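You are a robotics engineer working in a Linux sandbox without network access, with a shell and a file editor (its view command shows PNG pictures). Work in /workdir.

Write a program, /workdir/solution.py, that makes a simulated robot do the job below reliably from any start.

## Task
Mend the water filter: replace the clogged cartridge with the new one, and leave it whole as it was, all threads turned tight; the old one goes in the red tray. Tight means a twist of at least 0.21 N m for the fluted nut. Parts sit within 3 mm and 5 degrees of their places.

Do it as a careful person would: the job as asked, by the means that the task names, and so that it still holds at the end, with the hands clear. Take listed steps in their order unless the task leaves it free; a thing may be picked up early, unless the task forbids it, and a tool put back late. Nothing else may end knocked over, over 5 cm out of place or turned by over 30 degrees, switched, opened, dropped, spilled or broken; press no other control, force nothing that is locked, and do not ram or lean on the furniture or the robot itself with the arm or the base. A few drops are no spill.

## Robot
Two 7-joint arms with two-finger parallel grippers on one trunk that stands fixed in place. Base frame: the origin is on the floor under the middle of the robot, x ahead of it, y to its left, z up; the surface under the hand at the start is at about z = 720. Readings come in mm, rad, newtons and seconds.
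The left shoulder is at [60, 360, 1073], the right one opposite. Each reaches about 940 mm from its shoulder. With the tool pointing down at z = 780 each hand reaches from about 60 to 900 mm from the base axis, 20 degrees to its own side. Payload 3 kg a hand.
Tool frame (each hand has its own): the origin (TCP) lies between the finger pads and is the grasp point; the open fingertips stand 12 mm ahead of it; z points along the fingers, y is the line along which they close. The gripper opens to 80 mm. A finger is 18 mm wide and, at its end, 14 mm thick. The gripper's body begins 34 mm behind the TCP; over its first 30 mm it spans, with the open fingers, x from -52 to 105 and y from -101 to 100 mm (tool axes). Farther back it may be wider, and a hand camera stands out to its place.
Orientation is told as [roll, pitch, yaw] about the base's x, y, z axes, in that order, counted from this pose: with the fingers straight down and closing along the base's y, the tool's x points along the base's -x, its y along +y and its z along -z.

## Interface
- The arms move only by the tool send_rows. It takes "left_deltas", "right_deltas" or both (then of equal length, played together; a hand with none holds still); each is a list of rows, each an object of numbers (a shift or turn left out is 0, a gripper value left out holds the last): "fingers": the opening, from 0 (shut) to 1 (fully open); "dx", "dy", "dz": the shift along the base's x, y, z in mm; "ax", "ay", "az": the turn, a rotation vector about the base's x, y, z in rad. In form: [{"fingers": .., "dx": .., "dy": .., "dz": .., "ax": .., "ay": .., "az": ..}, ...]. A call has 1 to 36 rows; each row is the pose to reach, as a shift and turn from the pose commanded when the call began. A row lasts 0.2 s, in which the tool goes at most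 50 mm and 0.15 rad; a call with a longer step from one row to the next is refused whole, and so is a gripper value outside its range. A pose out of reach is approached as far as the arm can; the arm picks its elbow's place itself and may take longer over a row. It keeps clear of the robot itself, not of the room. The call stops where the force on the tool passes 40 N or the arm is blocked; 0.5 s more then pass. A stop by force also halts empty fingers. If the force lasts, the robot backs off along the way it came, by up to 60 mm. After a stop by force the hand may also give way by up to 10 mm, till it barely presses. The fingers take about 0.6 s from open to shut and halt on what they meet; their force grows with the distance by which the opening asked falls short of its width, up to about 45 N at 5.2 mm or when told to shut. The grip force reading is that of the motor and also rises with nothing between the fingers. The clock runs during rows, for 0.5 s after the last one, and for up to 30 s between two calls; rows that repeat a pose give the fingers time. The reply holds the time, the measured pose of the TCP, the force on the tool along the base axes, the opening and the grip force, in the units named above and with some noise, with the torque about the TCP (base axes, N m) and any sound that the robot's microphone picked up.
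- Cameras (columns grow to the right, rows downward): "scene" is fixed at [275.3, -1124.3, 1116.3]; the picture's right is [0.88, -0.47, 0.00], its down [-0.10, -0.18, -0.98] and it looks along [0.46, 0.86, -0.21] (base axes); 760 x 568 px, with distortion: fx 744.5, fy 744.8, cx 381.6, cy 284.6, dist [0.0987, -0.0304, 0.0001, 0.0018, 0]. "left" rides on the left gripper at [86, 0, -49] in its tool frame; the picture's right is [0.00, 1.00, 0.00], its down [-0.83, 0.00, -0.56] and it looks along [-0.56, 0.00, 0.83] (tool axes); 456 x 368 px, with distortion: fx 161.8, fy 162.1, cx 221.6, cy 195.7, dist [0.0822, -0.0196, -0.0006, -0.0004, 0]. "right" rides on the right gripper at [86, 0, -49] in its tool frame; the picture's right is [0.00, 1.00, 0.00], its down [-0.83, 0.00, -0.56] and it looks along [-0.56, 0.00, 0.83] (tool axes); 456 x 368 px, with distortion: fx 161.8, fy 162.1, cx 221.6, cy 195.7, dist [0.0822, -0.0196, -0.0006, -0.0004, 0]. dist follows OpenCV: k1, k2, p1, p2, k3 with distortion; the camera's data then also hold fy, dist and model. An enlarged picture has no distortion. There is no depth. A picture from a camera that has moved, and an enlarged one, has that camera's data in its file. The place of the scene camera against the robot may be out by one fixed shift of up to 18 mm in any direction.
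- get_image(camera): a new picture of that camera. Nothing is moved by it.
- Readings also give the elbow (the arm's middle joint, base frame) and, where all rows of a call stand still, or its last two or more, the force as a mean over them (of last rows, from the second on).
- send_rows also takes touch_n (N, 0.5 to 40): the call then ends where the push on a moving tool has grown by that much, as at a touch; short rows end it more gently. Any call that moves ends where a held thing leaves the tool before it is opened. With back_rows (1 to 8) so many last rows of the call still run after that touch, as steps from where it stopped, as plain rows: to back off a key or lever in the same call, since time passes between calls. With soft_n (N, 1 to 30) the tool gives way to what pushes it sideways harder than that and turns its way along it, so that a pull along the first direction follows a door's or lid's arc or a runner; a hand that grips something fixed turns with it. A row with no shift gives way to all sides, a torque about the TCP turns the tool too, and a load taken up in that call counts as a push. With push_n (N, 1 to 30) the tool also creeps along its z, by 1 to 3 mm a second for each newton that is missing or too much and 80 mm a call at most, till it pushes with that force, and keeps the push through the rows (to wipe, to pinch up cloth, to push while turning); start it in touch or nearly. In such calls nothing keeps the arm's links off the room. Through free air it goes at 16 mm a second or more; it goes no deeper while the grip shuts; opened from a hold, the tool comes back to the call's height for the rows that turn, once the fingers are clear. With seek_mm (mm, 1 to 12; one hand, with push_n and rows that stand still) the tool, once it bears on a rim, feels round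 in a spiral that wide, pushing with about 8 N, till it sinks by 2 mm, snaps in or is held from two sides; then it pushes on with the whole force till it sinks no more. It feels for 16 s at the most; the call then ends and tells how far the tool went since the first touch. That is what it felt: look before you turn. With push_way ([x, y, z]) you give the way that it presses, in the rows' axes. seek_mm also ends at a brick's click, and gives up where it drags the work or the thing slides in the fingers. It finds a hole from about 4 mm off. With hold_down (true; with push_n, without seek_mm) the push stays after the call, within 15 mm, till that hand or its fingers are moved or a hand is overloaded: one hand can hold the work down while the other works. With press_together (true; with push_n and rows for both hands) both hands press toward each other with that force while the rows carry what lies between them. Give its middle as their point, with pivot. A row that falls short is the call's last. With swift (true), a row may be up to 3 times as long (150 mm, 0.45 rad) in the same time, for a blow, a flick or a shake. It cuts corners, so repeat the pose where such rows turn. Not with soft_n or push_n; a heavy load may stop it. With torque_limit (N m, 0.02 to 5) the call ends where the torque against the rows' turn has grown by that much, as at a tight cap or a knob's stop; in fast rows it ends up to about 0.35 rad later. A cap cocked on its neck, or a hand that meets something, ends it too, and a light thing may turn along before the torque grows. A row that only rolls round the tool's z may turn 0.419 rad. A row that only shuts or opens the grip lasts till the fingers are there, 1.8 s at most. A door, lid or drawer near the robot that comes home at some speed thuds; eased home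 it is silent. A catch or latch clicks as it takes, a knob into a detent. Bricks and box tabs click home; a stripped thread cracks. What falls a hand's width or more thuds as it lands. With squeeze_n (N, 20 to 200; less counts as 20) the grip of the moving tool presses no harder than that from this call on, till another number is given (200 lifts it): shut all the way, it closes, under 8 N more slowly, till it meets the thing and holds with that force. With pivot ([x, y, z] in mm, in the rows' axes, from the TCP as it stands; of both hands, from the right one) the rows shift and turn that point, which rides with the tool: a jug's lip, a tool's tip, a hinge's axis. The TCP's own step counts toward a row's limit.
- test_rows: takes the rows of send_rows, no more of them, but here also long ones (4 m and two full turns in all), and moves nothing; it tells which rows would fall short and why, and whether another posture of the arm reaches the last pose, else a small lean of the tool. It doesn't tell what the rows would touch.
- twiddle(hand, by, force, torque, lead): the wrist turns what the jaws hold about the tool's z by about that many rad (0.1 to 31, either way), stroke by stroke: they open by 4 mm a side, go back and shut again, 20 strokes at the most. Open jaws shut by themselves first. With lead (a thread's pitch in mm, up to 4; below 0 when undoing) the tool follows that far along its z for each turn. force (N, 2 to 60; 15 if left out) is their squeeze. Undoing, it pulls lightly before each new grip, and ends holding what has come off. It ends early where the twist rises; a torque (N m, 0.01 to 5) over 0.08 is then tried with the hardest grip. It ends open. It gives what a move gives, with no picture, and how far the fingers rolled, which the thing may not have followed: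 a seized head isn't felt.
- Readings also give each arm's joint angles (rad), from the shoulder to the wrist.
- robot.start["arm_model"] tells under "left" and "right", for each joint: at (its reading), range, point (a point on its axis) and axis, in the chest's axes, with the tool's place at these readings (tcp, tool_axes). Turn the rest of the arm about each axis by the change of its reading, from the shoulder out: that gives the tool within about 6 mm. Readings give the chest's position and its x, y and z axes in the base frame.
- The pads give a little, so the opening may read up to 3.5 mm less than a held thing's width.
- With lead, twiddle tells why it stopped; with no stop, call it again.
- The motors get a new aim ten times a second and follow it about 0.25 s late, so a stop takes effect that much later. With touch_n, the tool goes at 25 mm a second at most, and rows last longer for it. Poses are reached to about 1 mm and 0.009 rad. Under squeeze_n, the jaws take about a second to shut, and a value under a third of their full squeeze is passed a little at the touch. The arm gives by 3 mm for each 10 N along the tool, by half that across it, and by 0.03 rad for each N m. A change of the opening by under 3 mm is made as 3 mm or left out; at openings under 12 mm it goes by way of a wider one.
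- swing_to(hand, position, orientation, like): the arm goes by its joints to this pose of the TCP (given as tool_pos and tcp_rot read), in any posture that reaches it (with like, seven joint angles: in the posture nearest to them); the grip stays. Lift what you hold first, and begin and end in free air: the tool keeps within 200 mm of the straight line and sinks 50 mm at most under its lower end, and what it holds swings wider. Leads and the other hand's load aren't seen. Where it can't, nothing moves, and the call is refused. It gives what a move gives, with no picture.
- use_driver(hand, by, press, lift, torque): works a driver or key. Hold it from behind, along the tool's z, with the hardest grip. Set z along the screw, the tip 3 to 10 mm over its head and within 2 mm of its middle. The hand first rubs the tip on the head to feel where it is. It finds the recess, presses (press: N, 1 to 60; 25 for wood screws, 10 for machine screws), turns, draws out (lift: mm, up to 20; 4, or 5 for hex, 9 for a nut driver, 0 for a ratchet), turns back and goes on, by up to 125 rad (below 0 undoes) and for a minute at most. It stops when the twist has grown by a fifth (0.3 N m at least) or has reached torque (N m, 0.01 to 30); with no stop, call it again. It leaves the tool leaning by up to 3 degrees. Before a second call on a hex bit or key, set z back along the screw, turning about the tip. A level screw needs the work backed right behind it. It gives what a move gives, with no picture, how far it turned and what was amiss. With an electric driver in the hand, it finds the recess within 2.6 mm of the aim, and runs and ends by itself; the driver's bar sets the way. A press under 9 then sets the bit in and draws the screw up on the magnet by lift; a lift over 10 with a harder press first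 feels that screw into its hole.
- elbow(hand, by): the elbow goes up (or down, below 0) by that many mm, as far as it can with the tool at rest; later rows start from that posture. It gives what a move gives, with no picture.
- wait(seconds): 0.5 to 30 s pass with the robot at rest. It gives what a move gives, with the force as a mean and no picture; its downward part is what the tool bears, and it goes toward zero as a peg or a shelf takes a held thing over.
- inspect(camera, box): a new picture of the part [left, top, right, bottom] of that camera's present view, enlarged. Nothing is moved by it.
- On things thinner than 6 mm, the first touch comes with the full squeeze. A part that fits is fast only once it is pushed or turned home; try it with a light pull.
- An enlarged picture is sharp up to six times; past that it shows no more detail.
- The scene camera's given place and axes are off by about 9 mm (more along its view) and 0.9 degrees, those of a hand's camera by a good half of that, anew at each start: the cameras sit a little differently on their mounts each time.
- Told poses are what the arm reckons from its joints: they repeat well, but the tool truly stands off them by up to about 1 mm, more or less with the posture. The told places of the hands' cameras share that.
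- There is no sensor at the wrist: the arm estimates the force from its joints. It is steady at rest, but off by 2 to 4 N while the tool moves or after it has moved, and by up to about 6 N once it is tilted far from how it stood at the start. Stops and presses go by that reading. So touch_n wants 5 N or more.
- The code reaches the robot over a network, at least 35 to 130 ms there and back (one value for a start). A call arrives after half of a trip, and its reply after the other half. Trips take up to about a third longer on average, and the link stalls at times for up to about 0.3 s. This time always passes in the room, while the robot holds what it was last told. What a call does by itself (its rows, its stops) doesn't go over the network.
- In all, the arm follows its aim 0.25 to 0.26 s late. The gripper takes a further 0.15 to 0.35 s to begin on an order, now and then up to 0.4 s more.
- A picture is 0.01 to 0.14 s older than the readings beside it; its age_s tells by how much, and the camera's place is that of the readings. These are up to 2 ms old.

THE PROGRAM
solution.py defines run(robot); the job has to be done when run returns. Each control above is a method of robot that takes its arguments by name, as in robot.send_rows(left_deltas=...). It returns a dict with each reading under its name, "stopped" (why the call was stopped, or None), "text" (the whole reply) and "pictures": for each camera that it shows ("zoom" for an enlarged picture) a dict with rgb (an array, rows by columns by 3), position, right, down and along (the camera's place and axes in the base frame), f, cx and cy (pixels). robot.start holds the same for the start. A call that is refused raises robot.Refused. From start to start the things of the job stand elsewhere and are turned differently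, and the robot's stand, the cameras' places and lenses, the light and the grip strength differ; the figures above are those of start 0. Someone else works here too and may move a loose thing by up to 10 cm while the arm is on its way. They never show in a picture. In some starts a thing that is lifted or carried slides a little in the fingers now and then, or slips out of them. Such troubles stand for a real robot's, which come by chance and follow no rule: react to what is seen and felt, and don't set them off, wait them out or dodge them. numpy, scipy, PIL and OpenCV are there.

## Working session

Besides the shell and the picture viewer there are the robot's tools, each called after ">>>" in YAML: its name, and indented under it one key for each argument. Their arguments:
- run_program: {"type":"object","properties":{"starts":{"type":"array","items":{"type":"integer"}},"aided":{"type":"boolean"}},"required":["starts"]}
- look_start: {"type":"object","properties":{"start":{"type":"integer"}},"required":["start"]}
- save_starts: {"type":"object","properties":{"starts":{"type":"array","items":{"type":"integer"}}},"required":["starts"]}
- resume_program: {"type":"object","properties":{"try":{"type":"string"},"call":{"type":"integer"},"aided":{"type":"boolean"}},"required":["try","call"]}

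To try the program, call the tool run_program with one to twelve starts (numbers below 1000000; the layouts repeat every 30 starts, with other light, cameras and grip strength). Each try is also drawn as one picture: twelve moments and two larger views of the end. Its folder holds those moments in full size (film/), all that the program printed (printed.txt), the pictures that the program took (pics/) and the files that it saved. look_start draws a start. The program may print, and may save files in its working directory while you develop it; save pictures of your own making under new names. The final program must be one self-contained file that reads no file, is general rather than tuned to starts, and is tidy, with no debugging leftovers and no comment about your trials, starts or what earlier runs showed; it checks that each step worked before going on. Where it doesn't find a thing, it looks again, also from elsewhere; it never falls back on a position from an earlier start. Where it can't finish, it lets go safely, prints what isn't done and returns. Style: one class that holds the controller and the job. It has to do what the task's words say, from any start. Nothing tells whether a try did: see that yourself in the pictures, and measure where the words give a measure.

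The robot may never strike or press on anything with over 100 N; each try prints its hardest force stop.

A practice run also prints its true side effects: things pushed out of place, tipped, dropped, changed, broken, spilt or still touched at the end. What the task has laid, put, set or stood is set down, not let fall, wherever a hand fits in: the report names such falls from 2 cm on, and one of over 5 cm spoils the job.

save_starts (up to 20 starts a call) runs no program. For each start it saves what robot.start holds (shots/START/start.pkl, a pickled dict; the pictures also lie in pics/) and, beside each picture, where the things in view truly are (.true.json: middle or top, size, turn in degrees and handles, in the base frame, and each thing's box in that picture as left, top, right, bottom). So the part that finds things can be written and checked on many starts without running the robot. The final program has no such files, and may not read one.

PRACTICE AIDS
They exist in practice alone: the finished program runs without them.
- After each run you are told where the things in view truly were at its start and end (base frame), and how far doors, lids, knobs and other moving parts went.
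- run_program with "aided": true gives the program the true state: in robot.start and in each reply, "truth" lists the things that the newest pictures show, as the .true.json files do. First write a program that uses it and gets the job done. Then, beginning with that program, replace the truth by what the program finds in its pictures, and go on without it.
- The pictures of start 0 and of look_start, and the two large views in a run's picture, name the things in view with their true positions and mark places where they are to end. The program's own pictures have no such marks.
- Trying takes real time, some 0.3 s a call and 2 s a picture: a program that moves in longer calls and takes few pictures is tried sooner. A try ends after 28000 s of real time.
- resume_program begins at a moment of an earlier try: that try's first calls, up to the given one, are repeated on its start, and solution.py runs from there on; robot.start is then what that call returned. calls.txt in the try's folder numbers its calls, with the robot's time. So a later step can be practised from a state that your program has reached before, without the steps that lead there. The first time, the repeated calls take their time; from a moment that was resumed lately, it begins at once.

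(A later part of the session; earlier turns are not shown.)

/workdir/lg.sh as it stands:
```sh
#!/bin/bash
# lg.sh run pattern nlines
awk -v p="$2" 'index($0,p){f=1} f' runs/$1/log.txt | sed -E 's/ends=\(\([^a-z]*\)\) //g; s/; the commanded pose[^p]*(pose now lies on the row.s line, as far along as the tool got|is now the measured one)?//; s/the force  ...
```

```bash
cd /workdir && ./lg.sh 019_start32 "FORCED" 60 260; echo ------; ./lg.sh 019_start53 "FORCED" 110 200
```

```text
[557s #203]    FORCED DROP ('new', 'on') (2, 0.0085) [766.2, 140.6, 971.6] 0.5
[557s #203] !! set_down a move of the left hand failed (the held thing left the tool)
[557s #203] get_clear ()
[560s #205] take_stock ()
[560s #205] find_base ()
[565s #207]    truth new cartridge [856.0, 206.0, 740.0] 90 -30.0
[575s #214] search_rod (new)
[576s #216]    fit p216 stack foot [692.8 249.2 746.9] d [-8.6 1.44 -67.1] lean 0.0 score 0.26
[576s #216]    fit p216 stack foot [691.7 250.2 751.5] d [-1.06 0.97 4.5] lean 1.0 score 0.26
[580s #218]    fit p218 stack foot [694.3 259.0 767.9] d [-7.1 11.2 -46.1] lean 0.0 score 0.35
[580s #218]    fit p218 stack foot [695.3 259.9 770.1] d [1.00 0.94 2.25] lean 3.4 score 0.32
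[580s #218] sight_part (left,nut,[0.00 0.00])
[584s #221]    fit p221 nut foot [570.8 304.0 718.5] d [-0.02 0.01 -0.64] lean 0.0 score 0.84
[584s #221] sight_part (left,housing,[0.00 0.00])
[588s #224]    fit p224 housing foot [704.6 409.6 720.3] d [0.31 0.17 -0.00] lean 0.0 score 0.76
[588s #224] sight_part (left,cap,[0.00 0.00])
[592s #227]    fit p227 cap foot [571.0 184.8 719.6] d [-0.04 -0.09 -0.31] lean 0.0 score 0.93
[592s #227] sight_part (right,old,[0.00 0.00])
[600s #232]    fit p232 new foot [833.2 -207.6 724.4] d [-0.11 -0.19 0.13] lean 0.0 score 0.86
[600s #232] bring (new,rod)
[600s #232] search_table (new)
[612s #238] identify (new,[850.2 194.8 745.0])
[618s #242]    fit p242 new foot [835.6 169.3 741.4] d [10.4 -6.8 -0.89] lean 89.6 score 0.91
[618s #242]    fit p242 new foot [835.6 169.3 741.4] d [-9.8 4.8 -0.91] lean 89.6 score 0.90
[618s #242] plan (new,rod) -> None 
[618s #242] plan_clearing (new,rod)
[618s #242] plan (new,rod) -> None 
[618s #242] plan (new,rod) -> None 
[618s #242] plan (new,rod) -> None 
[618s #242] plan (new,rod) -> None 
[618s #242] !! bring no hand can move the new cartridge
[618s #242] get_clear ()
[621s #243] take_stock ()
[621s #243] find_base ()
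[633s #252] sight_part (left,new,[0.00 0.00])
[637s #255]    fit p255 new foot [835.8 169.4 741.3] d [0.18 0.08 -0.07] lean 89.8 score 0.94
[637s #255] sight_part (left,nut,[0.00 0.00])
[641s #258]    fit p258 nut foot [571.0 304.3 718.4] d [0.19 0.23 -0.09] lean 0.0 score 0.83
[641s #258] sight_part (left,housing,[0.00 0.00])
[645s #261]    fit p261 housing foot [704.4 409.5 720.5] d [-0.11 -0.13 0.26] lean 0.0 score 0.77
[645s #261] sight_part (left,cap,[0.00 0.00])
[648s #264]    fit p264 cap foot [571.2 184.8 719.9] d [0.16 0.05 0.34] lean 0.0 score 0.95
[648s #264] sight_part (right,old,[0.00 0.00])
[656s #268]    fit p268 new foot [833.6 -207.4 724.1] d [0.37 0.20 -0.32] lean 0.0 score 0.87
[656s #268] bring (new,rod)
[656s #268] plan (new,rod) -> None 
[656s #268] plan_clearing (new,rod)
[656s #268] plan (new,rod) -> None 
[656s #268] plan (new,rod) -> None 
[656s #268] plan (new,rod) -> None 
[656s #268] plan (new,rod) -> None 
[656s #268] !! bring no hand can move the new cartridge
[656s #268] get_clear ()
[658s #269] take_stock ()
[658s #269] find_base ()
[674s #279] sight_part (left,new,[0.00 0.00])
[678s #282]    fit p282 new foot [835.7 169.4 741.3] d [-0.05 0.04 0.01] lean 89.8 score 0.94
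[678s #282] sight_part (left,nut,[0.00 0.00])
[682s #285]    fit p285 nut foot [570.9 304.2 718.1] d [-0.08 -0.11 -0.28] lean 0.0 score 0.82
[682s #285] sight_part (left,housing,[0.00 0.00])
------
[299s #63]    FORCED DROP ('nut', 'off') (1, 0.88) [681.0, 7.0, 913.0] 0.0
[299s #63] !! set_down a move of the right hand failed (the held thing left the tool)
[299s #63] get_clear ()
[301s #65] take_stock ()
[301s #65] find_base ()
[308s #68]    truth sealing cap [717.0, 69.0, 840.0] 0 -104.0
[308s #68]    truth fluted nut [614.0, -149.0, 728.0] 0 -156.0
[319s #75] search_rod (nut)
[320s #77]    fit p077 stack foot [701.6 75.1 879.5] d [-14.8 6.1 3.49] lean 0.0 score 0.51
[320s #77]    fit p077 stack foot [701.4 76.4 882.1] d [-0.20 1.27 2.66] lean 6.3 score 0.62
[324s #79]    fit p079 stack foot [714.0 81.0 878.1] d [-2.42 11.9 2.14] lean 0.0 score 0.49
[324s #79]    fit p079 stack foot [713.4 81.6 879.6] d [-0.61 0.65 1.47] lean 2.0 score 0.52
[324s #79] sight_part (left,new,[0.00 0.00])
[328s #82]    fit p082 new foot [738.2 216.3 719.0] d [-0.04 -0.13 -0.25] lean 0.0 score 0.90
[328s #82] bring (nut,table)
[328s #82] search_table (nut)
[334s #87] identify (nut,[611.0 -154.0 745.0])
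[337s #90]    fit p090 nut foot [613.2 -149.5 719.0] d [-0.94 -0.21 -1.03] lean 0.0 score 0.84
[337s #90]    fit p090 nut foot [610.9 -141.6 726.2] d [0.08 1.52 -0.23] lean 31.2 score 0.59
[337s #90]    fit p090 nut foot [602.4 -149.0 728.5] d [-3.40 -0.89 2.07] lean 39.4 score 0.50
[337s #90]    fit p090 nut foot [608.4 -158.4 726.7] d [-2.40 -1.70 0.25] lean 42.7 score 0.50
[337s #90]    fit p090 nut foot [619.0 -152.2 726.4] d [1.41 2.71 0.00] lean 31.0 score 0.72
[337s #90]    fit p090 nut foot [622.9 -149.4 726.5] d [3.50 2.39 0.08] lean 43.7 score 0.68
[337s #90]    fit p090 nut foot [620.5 -146.2 726.0] d [1.04 1.85 -0.44] lean 38.0 score 0.64
[337s #90]    fit p090 nut foot [618.3 -143.6 726.6] d [0.65 1.29 0.21] lean 37.4 score 0.66
[337s #90]    fit p090 nut foot [619.8 -142.0 727.1] d [5.3 1.12 0.70] lean 45.0 score 0.70
[337s #90] plan (nut,table) -> {name=nut site=table spot=[585.0 125.0 720.0] angles=[0.00 0.00] merit=994.29 margin=30.00} 
[337s #90] take (nut,{hand=left start=[0.00 0.00] hold=None margin=30.00 strain=0.00})
[337s #90] sight_part (left,nut,[0.00 0.00])
[355s #94]    fit p094 nut foot [613.6 -149.3 718.1] d [0.37 0.20 -0.84] lean 0.0 score 0.94
[358s #96] feel_down (left,[613.6 -149.3 733.1],0) -> 0.17 
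[365s #99] set_down ({name=nut site=table spot=[585.0 125.0 720.0] angles=[0.00 0.00] merit=994.29 margin=30.00})
[373s #101]    send_rows {'touch_n': 15} STOP row 8 (left hand): the held thing left the toolpos [584.7, 124.5, 779.1] F [0.9, 0.9, -0.8] T [-0.05, -0.09, 0.19] gap 20.7 []
[373s #101] !! set_down a move of the left hand failed (row 8 (left hand): the held thing left the tool
[373s #101] get_clear ()
[379s #103] take_stock ()
[379s #103] find_base ()
[381s #105]    truth fluted nut [597.0, 124.0, 728.0] 0 -136.0
[391s #112] search_rod (nut)
[392s #114]    fit p114 stack foot [705.4 73.6 872.4] d [-10.9 4.2 -3.61] lean 0.0 score 0.39
[392s #114]    fit p114 stack foot [706.5 74.1 874.3] d [1.06 0.47 1.90] lean 4.4 score 0.46
[396s #116]    fit p116 stack foot [713.0 80.9 878.7] d [-3.35 11.5 2.74] lean 0.0 score 0.49
[396s #116]    fit p116 stack foot [712.9 82.3 881.3] d [-0.12 1.34 2.54] lean 3.7 score 0.58
[396s #116] sight_part (left,new,[0.00 0.00])
[400s #119]    fit p119 new foot [738.1 216.7 719.2] d [-0.17 0.35 0.22] lean 0.0 score 0.91
[400s #119] bring (nut,table)
[400s #119] search_table (nut)
[407s #124] identify (nut,[594.6 126.5 745.0])
[412s #128]    fit p128 nut foot [596.1 123.9 718.9] d [-0.61 0.45 -1.14] lean 0.0 score 0.84
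[412s #128]    fit p128 nut foot [588.7 131.4 726.7] d [-1.59 2.31 0.26] lean 40.8 score 0.53
[412s #128]    fit p128 nut foot [587.0 118.3 725.6] d [-3.28 -0.83 -0.84] lean 44.6 score 0.53
[412s #128]    fit p128 nut foot [592.9 116.5 726.2] d [-0.52 -0.75 -0.27] lean 29.5 score 0.63
[412s #128]    fit p128 nut foot [601.6 116.0 726.9] d [4.5 -1.24 0.47] lean 43.3 score 0.67
[412s #128]    fit p128 nut foot [606.5 119.1 725.3] d [6.2 0.04 -1.18] lean 46.2 score 0.73
[412s #128]    fit p128 nut foot [605.0 122.9 726.5] d [2.90 0.63 0.05] lean 41.2 score 0.64
[412s #128]    fit p128 nut foot [604.9 123.8 726.4] d [2.82 -2.15 -0.01] lean 40.6 score 0.66
[412s #128]    fit p128 nut foot [602.4 129.6 726.2] d [2.09 0.51 -0.24] lean 34.2 score 0.57
[412s #128]    fit p128 nut foot [597.3 132.8 726.6] d [0.18 1.89 0.21] lean 36.9 score 0.52
[412s #128] plan (nut,table) -> {name=nut site=table spot=[570.0 35.0 720.0] angles=[0.00 0.00] merit=993.98 margin=30.00} 
[412s #128] take (nut,{hand=left start=[0.00 0.00] hold=None margin=30.00 strain=0.00})
[412s #128] sight_part (left,nut,[0.00 0.00])
[424s #131]    fit p131 nut foot [596.3 124.0 718.5] d [0.21 0.15 -0.36] lean 0.0 score 0.94
[429s #135] feel_down (left,[596.3 124.0 733.5],0) -> -0.40 
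[436s #138] set_down ({name=nut site=table spot=[570.0 35.0 720.0] angles=[0.00 0.00] merit=993.98 margin=30.00})
[444s #141]    truth fluted nut [571.0, 35.0, 772.0] 0 -145.0
[444s #141]    fit p141 nut foot [570.1 35.4 762.4] d [0.61 1.01 -3.08] lean 0.5 score 0.96
[444s #141] gauge_load () -> None {name=nut width=30 foot=[0.01 0.45 17.7] axis=[-0.01 -0.00 -1.00] 
[448s #143]    send_rows {'touch_n': 6} STOP row 7 (left hand): TOUCHpos [570.1, 34.7, 736.8] F [2.1, 1.1, 1.5] T [-0.09, 0.16, 0.17] gap 27.4 []
[448s #143] feel_down (left,[569.8 34.9 737.7],7) -> -0.88 
[451s #145] sight_part (left,nut,[0.00 0.00])
[452s #147]    truth fluted nut [571.0, 34.0, 728.0] 0 -145.0
[452s #147]    fit p147 nut foot [570.4 34.4 718.5] d [0.28 -0.84 -1.50] lean 0.0 score 0.94
[452s #147] bring (housing,table)
[452s #147] plan (housing,table) -> {name=housing site=table spot=[660.0 -100.0 720.0] angles=[0.17 -0.00] merit=989.37 margin=30.00} 
[452s #147] take (housing,{hand=right start=[0.17 -0.00] hold=None margin=30.00 strain=0.00})
[464s #151]    fit p151 stack foot [715.8 68.2 719.3] d [-0.54 -1.21 -0.68] lean 0.0 score 0.74
[464s #152]    fit p152 housing foot [715.8 68.4 747.3] d [-0.09 0.22 -5.2] lean 0.0 score 0.78
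[471s #156] feel_down (right,[714.8 67.8 870.2],0) -> -0.26 
[477s #159] set_down ({name=housing site=table spot=[660.0 -100.0 720.0] angles=[0.17 -0.00] merit=989.37 margin=30.00})
[485s #162]    truth clear filter housing [661.0, -100.0, 828.0] 0 -114.0
[485s #162]    fit p162 housing foot [660.0 -100.5 765.4] d [-0.20 0.09 0.35] lean 0.3 score 0.80
[485s #162] gauge_load () -> None {name=housing width=34 foot=[20.6 0.46 120.5] axis=[-0.18 -0.00 -0.98] 
[490s #164]    send_rows {'touch_n': 6} STOP row 7 (right hand): TOUCHpos [660.5, -100.7, 842.1] F [-2.8, 0.1, -1.4] T [-0.02, -0.24, -0.03] gap 33.8 []
[490s #164] feel_down (right,[659.3 -100.6 842.3],7) -> -0.16 
[492s #166] sight_part (right,housing,[0.17 -0.00])
[494s #168]    truth clear filter housing [661.0, -99.0, 782.0] 0 -114.0
[494s #168]    fit p168 housing foot [660.5 -99.8 719.5] d [0.24 -0.02 -0.51] lean 0.0 score 0.79
[494s #168] bring (cap,table)
[494s #168] plan (cap,table) -> {name=cap site=table spot=[570.0 215.0 720.0] angles=[0.00 0.00] merit=991.72 margin=30.00} 
[494s #168] take (cap,{hand=left start=[0.00 0.00] hold=None margin=30.00 strain=0.00})
[503s #172]    fit p172 stack foot [716.1 69.1 718.8] d [0.28 0.90 -1.25] lean 0.0 score 0.75
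[503s #173]    fit p173 cap foot [716.1 69.0 831.5] d [0.02 -0.09 -6.0] lean 0.0 score 0.87
[513s #177] feel_down (left,[716.1 69.0 853.5],4) -> -0.49 
[519s #181] set_down ({name=cap site=table spot=[570.0 215.0 720.0] angles=[0.00 0.00] merit=991.72 margin=30.00})
[527s #184]    truth sealing cap [570.0, 214.0, 773.0] 1 -95.0
[527s #184]    fit p184 cap foot [569.9 214.6 765.3] d [-0.00 0.26 0.11] lean 0.6 score 0.98
[527s #184] gauge_load () -> None {name=cap width=24 foot=[0.05 0.24 21.7] axis=[0.01 -0.00 -1.00] 
[531s #186]    send_rows {'touch_n': 6} STOP row 7 (left hand): TOUCHpos [570.4, 214.3, 740.6] F [-0.4, 2.0, 0.4] T [-0.2, -0.17, 0.16] gap 22.5 []
[531s #186] feel_down (left,[569.9 214.2 741.7],7) -> -1.10 
[534s #188] sight_part (left,cap,[0.00 0.00])
[535s #190]    truth sealing cap [571.0, 215.0, 727.0] 0 -94.0
[535s #190]    fit p190 cap foot [570.0 215.5 719.0] d [0.30 1.04 -1.05] lean 0.0 score 0.90
[535s #190] bring (old,tray)
[535s #190] plan (old,tray) -> {name=old site=table spot=[555.0 -55.0 720.0] angles=[0.70 0.00] merit=956.92 margin=30.00} 
[535s #190] take (old,{hand=left start=[0.70 0.00] hold=None margin=30.00 strain=0.00})
[541s #193]    fit p193 stack foot [716.3 69.3 718.9] d [0.17 0.17 -1.06] lean 0.0 score 0.74
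[541s #194]    fit p194 new foot [716.3 69.1 747.0] d [0.01 -0.21 -5.5] lean 0.0 score 0.93
[550s #198] feel_down (left,[712.5 70.8 824.0],0) -> -0.26 
[557s #201] set_down ({name=old site=table spot=[555.0 -55.0 720.0] angles=[0.70 0.00] merit=956.92 margin=30.00})
[564s #203]    send_rows {'touch_n': 15} STOP row 7 (left hand): the held thing left the toolpos [551.7, -52.2, 855.1] F [2.1, 0.0, 2.1] T [0.29, 0.27, 0.16] gap 37.0 []
```

```bash
cd /workdir && ./lg.sh 019_start55 "FORCED" 170 230
```

```text
[318s #80]    FORCED DROP ('housing', 'off') (1, 0.7860057218678864) [756.0, 10.5, 1021.8] 0.0
[318s #80] !! take a move of the left hand failed (the held thing left the tool)
[318s #80] get_clear ()
[319s #81] take_stock ()
[319s #81] find_base ()
[322s #83]    truth clear filter housing [757.0, 8.0, 810.0] 0 -137.0
[333s #90] search_rod (housing)
[334s #92]    fit p092 stack foot [756.7 8.8 747.3] d [-0.23 -1.13 -66.7] lean 0.0 score 0.80
[334s #92]    fit p092 stack foot [756.7 8.2 747.3] d [-0.08 -0.54 -0.07] lean 0.3 score 0.80
[334s #92] sight_part (left,new,[0.00 0.00])
[338s #95]    fit p095 new foot [682.7 230.6 719.9] d [-0.30 0.01 0.05] lean 0.0 score 0.91
[338s #95] sight_part (left,nut,[0.00 0.00])
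[342s #98]    fit p098 nut foot [615.6 4.4 718.6] d [0.36 -0.03 -0.76] lean 0.0 score 0.81
[342s #98] bring (housing,table)
[342s #98] plan (housing,table) -> {name=housing site=table spot=[750.0 320.0 720.0] angles=[0.17 0.00] merit=982.99 margin=30.00} 
[342s #98] take (housing,{hand=left start=[0.17 0.00] hold=None margin=30.00 strain=0.00})
[346s #101]    fit p101 stack foot [756.7 10.0 720.0] d [-0.27 0.12 0.01] lean 0.0 score 0.56
[346s #102]    fit p102 housing foot [756.8 9.1 747.6] d [0.12 -0.92 -4.9] lean 0.0 score 0.79
[352s #106] feel_down (left,[755.8 9.6 870.4],0) -> -0.24 
[359s #109] set_down ({name=housing site=table spot=[750.0 320.0 720.0] angles=[0.17 0.00] merit=982.99 margin=30.00})
[363s #111]    FORCED DROP ('housing', 'off') (3, 0.26769967010040596) [752.2, 150.8, 1020.6] 0.0
[363s #111] !! set_down a move of the left hand failed (the held thing left the tool)
[363s #111] get_clear ()
[364s #112] take_stock ()
[364s #112] find_base ()
[366s #114]    truth clear filter housing [757.0, 121.0, 759.0] 105 166.0
[378s #121] search_rod (housing)
[380s #123]    fit p123 stack foot [746.8 15.2 746.2] d [-10.0 5.5 -67.8] lean 0.0 score 0.18
[380s #123]    fit p123 stack foot [746.0 14.1 739.4] d [-0.80 -1.13 -6.8] lean 0.9 score 0.47
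[384s #125]    fit p125 stack foot [755.4 18.2 741.9] d [-1.50 8.5 -72.1] lean 0.0 score 0.36
[384s #125]    fit p125 stack foot [753.8 18.0 739.4] d [-1.51 -0.16 -2.53] lean 1.1 score 0.38
[384s #125] sight_part (left,new,[0.00 0.00])
[389s #128]    fit p128 new foot [683.0 230.7 720.0] d [0.33 0.15 0.11] lean 0.0 score 0.91
[389s #128] sight_part (left,nut,[0.00 0.00])
[392s #131]    fit p131 nut foot [615.8 4.2 718.2] d [0.18 -0.19 -0.39] lean 0.0 score 0.78
[392s #131] bring (housing,table)
[392s #131] search_table (housing)
[401s #137] identify (housing,[755.2 168.5 745.0])
[406s #141]    fit p141 housing foot [757.8 61.0 774.2] d [22.0 -2.93 -1.79] lean 104.9 score 0.59
[406s #141]    fit p141 housing foot [757.8 61.0 774.2] d [-15.2 -2.93 -1.79] lean 104.9 score 0.59
[406s #141]    fit p141 housing foot [759.2 60.7 769.7] d [1.39 -0.38 -4.5] lean 103.5 score 0.51
[406s #141]    fit p141 housing foot [759.2 60.7 769.6] d [1.39 -0.38 -4.6] lean 103.4 score 0.51
[406s #141]    fit p141 housing foot [651.3 262.7 725.7] d [4.1 -1.12 -0.68] lean 23.0 score 0.36
[406s #141]    fit p141 housing foot [767.9 60.1 747.5] d [1.37 -1.90 2.42] lean 94.2 score 0.30
[406s #141]    fit p141 housing foot [764.6 63.7 775.8] d [3.09 -2.31 14.9] lean 102.3 score 0.32
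[406s #142]    fit p142 housing foot [758.5 60.6 771.3] d [22.7 -3.40 -4.6] lean 104.5 score 0.53
[406s #142]    fit p142 housing foot [757.8 61.0 774.2] d [-15.3 -2.96 -1.74] lean 105.0 score 0.58
[406s #142]    fit p142 housing foot [759.2 60.6 769.6] d [1.34 -0.41 -4.6] lean 103.5 score 0.50
[406s #142]    fit p142 housing foot [759.2 60.6 769.5] d [0.66 0.01 -1.81] lean 103.5 score 0.51
[406s #142]    fit p142 housing foot [649.7 261.2 725.6] d [2.85 -1.56 -0.50] lean 22.9 score 0.37
[406s #142]    fit p142 housing foot [764.5 59.5 759.1] d [-1.80 -2.66 13.5] lean 102.2 score 0.43
[406s #142]    fit p142 housing foot [765.6 58.9 756.3] d [0.69 -0.22 20.2] lean 102.0 score 0.40
[406s #142] identify (housing,[707.8 182.5 831.0])
[423s #145]    fit p145 housing foot [757.9 60.9 774.4] d [-14.5 -2.16 -1.58] lean 104.8 score 0.71
[423s #145]    fit p145 housing foot [759.1 59.9 772.0] d [24.0 -3.12 -3.96] lean 105.6 score 0.65
[423s #145]    fit p145 housing foot [757.8 60.6 774.6] d [-0.07 -0.25 0.22] lean 105.5 score 0.74
[423s #145]    fit p145 housing foot [759.9 60.2 770.6] d [0.78 0.26 -1.37] lean 104.3 score 0.61
[423s #145]    fit p145 housing foot [740.6 65.5 791.7] d [1.61 -0.37 -2.17] lean 105.2 score 0.34
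[423s #145]    fit p145 housing foot [703.0 249.8 724.2] d [0.57 -1.71 -0.83] lean 21.1 score 0.44
[423s #145]    fit p145 housing foot [772.2 62.2 770.4] d [3.52 -3.69 18.6] lean 102.9 score 0.31
[423s #145] plan (housing,table) -> {name=housing site=table spot=[660.0 395.0 720.0] angles=[0.00 -3.14] merit=345.15 margin=0.19} 
[423s #145] take (housing,{hand=left start=[0.00 -1.25] axis=[0.96 -0.00 -0.27] hold=(24,58) margin=0.19 strain=22.95})
[423s #145] sight_part (left,housing,[0.00 -1.25])
[438s #148]    fit p148 housing foot [758.0 61.5 774.4] d [0.16 0.87 -0.18] lean 104.9 score 0.84
[446s #152] feel_down (left,[757.8 84.6 771.5],0) -> 0.39 
[453s #155] set_down ({name=housing site=table spot=[660.0 395.0 720.0] angles=[0.00 -3.14] merit=345.15 margin=0.19})
[457s #156]    text ['heard: thud']
[460s #157]    FORCED DROP ('housing', 'off') (5, 0.7273521291329755) [638.4, 340.7, 952.5] 0.0
[460s #157] !! set_down a move of the left hand failed (the held thing left the tool)
[460s #157] get_clear ()
[463s #159] take_stock ()
[463s #159] find_base ()
[469s #162]    truth clear filter housing [527.0, 280.0, 749.0] 90 119.0
[481s #169] search_rod (housing)
[482s #171]    fit p171 stack foot [756.9 15.9 743.0] d [0.37 6.1 -71.0] lean 0.0 score 0.15
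[482s #171]    fit p171 stack foot [751.4 16.1 741.5] d [-5.6 0.21 -1.48] lean 2.1 score 0.20
[486s #172]    posture left [0.073, 0.754, 0.602, 1.21, -0.414, 1.295, -1.112] [721.0, 27.5, 1019.5] [321.9, 293.9, 1257.0]
[486s #173]    fit p173 stack foot [755.3 19.8 746.9] d [-1.27 9.9 -67.1] lean 0.0 score 0.24
[486s #173]    fit p173 stack foot [752.7 22.5 744.6] d [-2.64 2.70 -2.24] lean 1.6 score 0.31
[486s #173] sight_part (left,new,[0.00 0.00])
[491s #176]    fit p176 new foot [682.6 230.7 719.9] d [-0.43 0.00 -0.15] lean 0.0 score 0.91
[491s #176] sight_part (left,nut,[0.00 0.00])
[494s #179]    fit p179 nut foot [615.9 3.96 718.2] d [0.15 -0.21 0.03] lean 0.0 score 0.79
[494s #179] bring (housing,table)
[494s #179] search_table (housing)
[502s #184] identify (housing,[569.2 305.9 745.0])
[506s #188]    fit p188 housing foot [473.1 250.1 746.0] d [7.3 -28.7 -2.96] lean 88.9 score 0.60
[506s #188]    fit p188 housing foot [473.1 250.0 746.1] d [-21.4 20.9 -2.93] lean 88.9 score 0.60
[506s #188]    fit p188 housing foot [473.1 250.2 746.0] d [8.4 -15.4 -3.05] lean 88.9 score 0.60
[506s #188]    fit p188 housing foot [473.2 250.0 746.0] d [-10.8 13.8 -2.99] lean 88.9 score 0.60
[506s #188]    fit p188 housing foot [473.1 250.1 746.0] d [-0.07 0.13 -0.06] lean 88.9 score 0.60
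[506s #188]    fit p188 housing foot [473.1 250.1 746.0] d [0.02 -0.04 0.00] lean 88.9 score 0.60
[506s #188]    fit p188 housing foot [470.1 264.4 776.5] d [0.14 0.54 1.00] lean 106.1 score 0.30
[506s #188]    fit p188 housing foot [471.2 251.5 751.6] d [-3.01 -3.09 -26.1] lean 92.7 score 0.35
[506s #188]    fit p188 housing foot [474.1 276.7 786.0] d [-0.88 0.68 -1.53] lean 119.2 score 0.23
[506s #188] plan (housing,table) -> {name=housing site=table spot=[645.0 -505.0 720.0] angles=[0.00 0.00] merit=575.90 margin=30.00} 
[506s #188] take (housing,{hand=right start=[0.00 -0.42] axis=[1.00 0.00 0.02] hold=(48,58) margin=30.00 strain=10.87})
[506s #188] sight_part (right,housing,[0.00 -0.42])
[523s #192] !! sight_part the right hand fell short of its goal
[523s #192] get_clear ()
[524s #193] take_stock ()
[524s #193] find_base ()
[543s #203] sight_part (left,new,[0.00 0.00])
[547s #206]    fit p206 new foot [682.9 230.6 720.0] d [0.33 -0.14 0.06] lean 0.0 score 0.91
[547s #206] sight_part (left,nut,[0.00 0.00])
[551s #209]    fit p209 nut foot [615.6 4.2 718.3] d [-0.25 0.25 0.04] lean 0.0 score 0.79
[551s #209] sight_part (left,housing,[0.00 0.00])
[555s #212]    fit p212 housing foot [472.5 250.2 748.3] d [-0.57 0.02 2.30] lean 89.6 score 0.66
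[555s #212] bring (housing,table)
[555s #212] plan (housing,table) -> {name=housing site=table spot=[645.0 -505.0 720.0] angles=[0.00 0.00] merit=575.90 margin=30.00} 
[555s #212] take (housing,{hand=right start=[0.00 -0.43] axis=[1.00 0.00 0.02] hold=(48,58) margin=30.00 strain=10.88})
[555s #212] sight_part (right,housing,[0.00 -0.43])
[564s #216] !! sight_part the right hand fell short of its goal
[564s #216] get_clear ()
[565s #217] take_stock ()
[565s #217] find_base ()
[584s #227] sight_part (left,new,[0.00 0.00])
[588s #230]    fit p230 new foot [682.8 230.5 720.0] d [-0.11 -0.08 0.04] lean 0.0 score 0.90
[588s #230] sight_part (left,nut,[0.00 0.00])
[592s #233]    fit p233 nut foot [615.7 4.1 718.3] d [0.08 -0.08 0.01] lean 0.0 score 0.79
[592s #233] sight_part (left,housing,[0.00 0.00])
[596s #236]    fit p236 housing foot [472.6 250.2 747.9] d [0.06 0.05 -0.33] lean 89.5 score 0.67
[596s #236] bring (housing,table)
[596s #236] plan (housing,table) -> {name=housing site=table spot=[645.0 -505.0 720.0] angles=[0.00 0.00] merit=575.90 margin=30.00} 
[596s #236] take (housing,{hand=right start=[0.00 -0.43] axis=[1.00 -0.00 0.02] hold=(48,58) margin=30.00 strain=10.88})
[596s #236] sight_part (right,housing,[0.00 -0.43])
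[605s #240] !! sight_part the right hand fell short of its goal
[605s #240] get_clear ()
[606s #241] take_stock ()
[606s #241] find_base ()
[625s #251] sight_part (left,new,[0.00 0.00])
[629s #254]    fit p254 new foot [683.0 230.7 719.9] d [0.15 0.23 -0.15] lean 0.0 score 0.91
[629s #254] sight_part (left,nut,[0.00 0.00])
[633s #257]    fit p257 nut foot [615.9 3.88 718.3] d [0.15 -0.25 0.06] lean 0.0 score 0.78
[633s #257] sight_part (left,housing,[0.00 0.00])
[637s #260]    fit p260 housing foot [472.5 250.2 748.0] d [-0.07 -0.05 0.12] lean 89.6 score 0.66
[637s #260] bring (housing,table)
[637s #260] plan (housing,table) -> {name=housing site=table spot=[645.0 -505.0 720.0] angles=[0.00 0.00] merit=575.89 margin=30.00} 
[637s #260] take (housing,{hand=right start=[0.00 -0.43] axis=[1.00 0.00 0.02] hold=(48,58) margin=30.00 strain=10.88})
[637s #260] sight_part (right,housing,[0.00 -0.43])
[646s #264] !! sight_part the right hand fell short of its goal
[646s #264] get_clear ()
[647s #265] take_stock ()
[647s #265] find_base ()
[666s #275] sight_part (left,new,[0.00 0.00])
[670s #278]    fit p278 new foot [683.0 230.6 719.9] d [-0.01 -0.13 0.07] lean 0.0 score 0.91
[670s #278] sight_part (left,nut,[0.00 0.00])
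[673s #279]    posture left [0.024, 0.62, 0.627, 1.745, -0.442, 0.925, 0.267] [616.4, 4.1, 911.1] [297.1, 306.2, 1291.1]
[674s #280]    posture left [0.024, 0.614, 0.627, 1.758, -0.443, 0.909, 0.272] [615.4, 3.6, 910.9] [296.0, 306.0, 1292.9]
[674s #281]    fit p281 nut foot [615.8 4.1 718.3] d [-0.11 0.23 -0.00] lean 0.0 score 0.79
[674s #281] sight_part (left,housing,[0.00 0.00])
[678s #284]    fit p284 housing foot [472.7 250.2 748.1] d [0.21 0.09 0.08] lean 89.6 score 0.68
[678s #284] bring (housing,table)
[678s #284] plan (housing,table) -> {name=housing site=table spot=[645.0 -505.0 720.0] angles=[0.00 0.00] merit=575.89 margin=30.00} 
[678s #284] take (housing,{hand=right start=[0.00 -0.43] axis=[1.00 -0.00 0.02] hold=(48,58) margin=30.00 strain=10.88})
[678s #284] sight_part (right,housing,[0.00 -0.43])
[688s #288] !! sight_part the right hand fell short of its goal
[688s #288] withdraw ()
[688s #288] get_clear ()
[694s #290] END
[694s #290] /workdir/runs/019_start55
```

```bash
cd /workdir && ls runs/019_start55 | grep -v "^[pf][0-9]" ; sed -n 186,196p runs/019_start55/calls.txt | cut -c1-260; grep -n "#19[0-2]\]" runs/019_start55/log.txt | cut -c1-400; ./lg.sh 019_start53 "does not go over" 3 200;  grep -n "slide_down\|thread_on\|FORCED\|!!" runs/019_start53/log.txt | cut -c1-200
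```

```text
calls.txt
film
film.png
log.txt
pics
printed.txt
solution.py
186 506.2 s send_rows
187 506.3 s inspect
188 506.4 s inspect
189 516.5 s send_rows
190 521.7 s send_rows
191 522.5 s send_rows
192 523.3 s send_rows
193 524.3 s send_rows
194 529.7 s send_rows
195 532.1 s send_rows
196 532.2 s inspect
139:[523s #192] !! sight_part the right hand fell short of its goal
140:[523s #192] get_clear ()
[1001s #410] !! thread_on the housing does not go over the rod
[1001s #410] get_clear ()
[1002s #411] take_stock ()
31:[299s #63]    FORCED DROP ('nut', 'off') (1, 0.88) [681.0, 7.0, 913.0] 0.0
32:[299s #63] !! set_down a move of the right hand failed (the held thing left the tool)
64:[373s #101] !! set_down a move of the left hand failed (stopped in row 8 (left hand): the held thing left the tool; the commanded pose is now the measured one)
141:[564s #203] !! set_down a move of the left hand failed (stopped in row 7 (left hand): the held thing left the tool; the commanded pose is now the measured one)
168:[625s #243] !! sight_part the clogged cartridge is not where it was
205:[736s #308] thread_on ({name=new grip={hand=left start=[0.79 0.00] axis=[0.00 0.00 1.00] hold=None margin=30.00 strain=0.00} site=rod spot=[716.2 69.3 748.0] angles=[0.79 0.00] merit=160.00 margin
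211:[756s #318] slide_down (left,[712.2 70.7 823.2]) -> True 
222:[788s #337] thread_on ({name=cap grip={hand=left start=[0.00 0.00] axis=[0.00 0.00 1.00] hold=None margin=30.00 strain=0.00} site=rod spot=[715.6 68.7 833.0] angles=[0.00 0.00] merit=160.00 margin
228:[801s #346] slide_down (left,[715.5 69.3 854.3]) -> True 
238:[823s #361] thread_on ({name=housing grip={hand=left start=[0.00 0.00] axis=[0.00 0.00 1.00] hold=None margin=30.00 strain=0.00} site=rod spot=[716.3 68.9 748.0] angles=[0.00 0.00] merit=160.00 ma
251:[883s #375] slide_down (left,[717.1 68.6 868.0]) -> False 
267:[927s #391] slide_down (left,[714.6 70.3 866.3]) -> False 
282:[995s #408] slide_down (left,[714.4 70.7 867.9]) -> False 
283:[1001s #410] !! thread_on the housing does not go over the rod
296:[1019s #423] thread_on ({name=housing grip={hand=left start=[0.00 0.00] axis=[0.00 0.00 1.00] hold=None margin=30.00 strain=0.00} site=rod spot=[715.7 69.3 748.0] angles=[0.00 0.00] merit=160.00 m
311:[1072s #437] slide_down (left,[714.8 70.7 877.2]) -> False 
327:[1130s #453] slide_down (left,[714.3 70.8 875.4]) -> False 
340:[1177s #468] slide_down (left,[714.4 71.0 874.6]) -> True 
350:[1208s #484] thread_on ({name=nut grip={hand=right start=[0.00 -0.00] axis=[0.00 0.00 1.00] hold=None margin=30.00 strain=0.00} site=rod spot=[714.8 70.0 872.0] angles=[0.00 -0.00] merit=160.00 ma
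356:[1217s #493] slide_down (right,[715.6 69.2 895.4]) -> True 
```

```bash
cd /workdir && cat dev/plan_test.py dev/pk.py dev/show.py | head -150; grep -c posture runs/01[89]_*/log.txt
```

```text
from pk import *
from kin import truth
from scipy.spatial.transform import Rotation as Rot
def startpics(s):
    d=pickle.load(open(f'/workdir/shots/{s}/start.pkl','rb')); o=[]
    for h in('left','right'):
        p=dict(d['pictures'][h]); K=np.array([[p['f'],0,p['cx']],[0,p['fy'],p['cy']],[0,0,1]]); K2=K.copy(); K2[1,1]=p['f']
        p['rgb']=cv2.undistort(p['rgb'],K,p['dist'],None,K2)
        o.append(V.make_picture(p,np.array(d[h+'_tool_pos']),Rot.from_euler('xyz',d[h+'_tcp_rot']).as_matrix()@V.FINGERS_DOWN,V.hand_boxes(80),np.zeros(6),None)); o[-1].tint=V.table_tint(o[-1])
    return o
def world(s):
    T=truth(s); j=V.FilterRepair.__new__(V.FilterRepair)
    j.grid=V.table_grid(V.WORK_CENTRE,V.WORK_HALF,5); j.pics=startpics(s)
    j.bare=np.any([(V.colour_at(p,'table',j.grid)>.5)&V.in_view(p,j.grid) for p in j.pics],axis=0)
    f=lambda n,k='centre':np.r_[T[n][k][:2],720.]
    j.base=f('fluted nut'); j.spout=np.radians(T['fluted nut']['yaw']+40); j.tray=(f('scrap','top'),np.radians(T['scrap']['yaw']))
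    j.stack=['base','old','cap','housing','nut']; j.parts={'new':NS(spot=f('new cartridge'),axis=V.UP)}; j.held=None; j.placed={}; j.above_rod=0
    return j
def step(j,name,site,out):
    for _ in range(6):
        m=j.plan(name,site)
        if not m: raise RuntimeError('none '+name)
        g=m.grip
        j.stack=[n for n in j.stack if n!=name]; j.parts.pop(name,None)
        if m.site=='rod': j.stack.append(name)
        else: j.parts[name]=NS(spot=m.spot,axis=V.turn(V.bearing(g.hand,m.spot)*V.UP)@g.axis)
        mm=j.margins(g.hand,name,m.spot[None],g.axis,m.angles,m.site=='rod')[0]
        d=np.degrees(np.r_[g.start,m.angles]).round().astype(int)
        out.append(f"{name[:3]}>{m.site[:2]}:{g.hand[0].upper()}{d[0]}"+(f"s{d[1]}" if d[1] else '')+(f">{d[2]}" if d[2]!=d[0] else '')+(f"e{d[3]}" if d[3] else '')+(f"m{min(g.margin,mm):.0f}" if min(g.margin,mm)<20 else ''))
        if g.axis[2]>.9:
            j.placed[name]=m.site
            if m.site==site: return
    raise RuntimeError('loop')
if __name__=='__main__':
  for s in range(30):
    j=world(s); out=[]; t=time.time(); feet=j.grid.reshape(-1,3)
    sc=np.max([V.disc_score(p,feet) for p in j.pics],axis=0); far=np.linalg.norm(feet-j.base,axis=1)>60
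    out.append(f"disc {sc[~far].max():.2f}/{sc[far].max():.2f} {np.linalg.norm(feet[(sc*~far).argmax()]-j.base):.0f}")
    try:
      for name,site in V.STEPS: step(j,name,site,out)
    except RuntimeError as e: out.append('FAIL '+str(e))
    print(s,' '.join(out),round(time.time()-t,1),flush=True)
import sys,pickle,glob,json,time,numpy as np,cv2
sys.path[:0]=['/workdir','/workdir/dev']
from types import SimpleNamespace as NS
from mont import mont
G={}; exec(open('/workdir/dev/vis.py').read()+open('/workdir/dev/job.py').read(),G); V=NS(**G)
np.set_printoptions(precision=1,suppress=True,linewidth=200)
def load(f):
    d=pickle.load(open(f,'rb'))
    raw=dict(rgb=d['rgb'],f=d['f'],cx=d['centre'][0],cy=d['centre'][1],position=d['eye'],right=d['axes'][0],down=d['axes'][1],along=d['axes'][2])
    p=V.make_picture(raw,d['tcp'],d['tool'],d['boxes'],np.zeros(6),d.get('tint')); p.truth=d['truth']; return p
def tints(run):
    ps=[load(f) for f in sorted(glob.glob(run+'/p*.pkl'))[:2]]
    return [V.table_tint(p) for p in ps],[p.tool.T@(p.told_eye-p.tcp) for p in ps]
def colours(p):
    m=V.colour_maps(p); im=np.zeros(p.rgb.shape,np.float32)
    for k,c in dict(table=(90,90,90),pale=(255,255,255),black=(0,255,0),blue=(255,80,0),brown=(0,160,255),red=(0,0,255)).items(): im+=m[k][...,None]*np.array(c)
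    return np.clip(im,0,255).astype(np.uint8)*(p.clear>0)[...,None]
def overlay(p,shape,foot,axis):
    im=cv2.resize(p.rgb[...,::-1],None,fx=1.5,fy=1.5,interpolation=cv2.INTER_CUBIC)
    P,S,o,c,sc=V.edge_terms(p,shape,foot,axis,0.6)
    for u,oo,cc in zip(V.project(p,P),o,c): cv2.circle(im,tuple(int(x) for x in (u+.5)*1.5),1,(0,255,0) if cc>.015 and abs(oo)<.4 else (0,0,255),-1)
    cv2.putText(im,f"{sc:.2f}",(4,30),0,0.7,(0,255,255),2)
    return im
from pk import *
# show.py out run:n run:n ...   (prefix f for the overlay)
ims=[]
for a in sys.argv[2:]:
    r,n=a.split(':')
    if n[0]=='f': im=cv2.imread(f'/workdir/runs/{r}/f{int(n[1:]):03d}.jpg')
    else:
        d=pickle.load(open(f'/workdir/runs/{r}/p{int(n):03d}.pkl','rb')); im=cv2.resize(d['rgb'][...,::-1],None,fx=1.5,fy=1.5,interpolation=cv2.INTER_CUBIC)
        im=np.ascontiguousarray(im); cv2.putText(im,a[4:],(4,20),0,0.6,(0,255,255),1)
    ims.append(cv2.resize(im,(684,552)))
while len(ims)%3 and len(ims)>3: ims.append(ims[0]*0)
rows=[np.hstack(ims[i:i+3]) for i in range(0,len(ims),3)]
im=np.vstack(rows); 
cv2.imwrite(sys.argv[1],cv2.resize(im,None,fx=.85,fy=.85,interpolation=cv2.INTER_AREA))
runs/018_start42/log.txt:2
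runs/018_start44/log.txt:0
runs/018_start45/log.txt:21
runs/018_start46/log.txt:1
runs/018_start47/log.txt:2
runs/018_start48/log.txt:2
runs/018_start49/log.txt:0
runs/018_start50/log.txt:0
runs/018_start51/log.txt:5
runs/018_start52/log.txt:0
runs/018_start53/log.txt:4
runs/018_start54/log.txt:5
runs/019_start23/log.txt:5
runs/019_start32/log.txt:27
runs/019_start35/log.txt:1
runs/019_start45/log.txt:4
runs/019_start53/log.txt:4
runs/019_start55/log.txt:4
runs/019_start60/log.txt:2
runs/019_start61/log.txt:5
runs/019_start62/log.txt:2
runs/019_start63/log.txt:5
runs/019_start64/log.txt:1
runs/019_start65/log.txt:0
```

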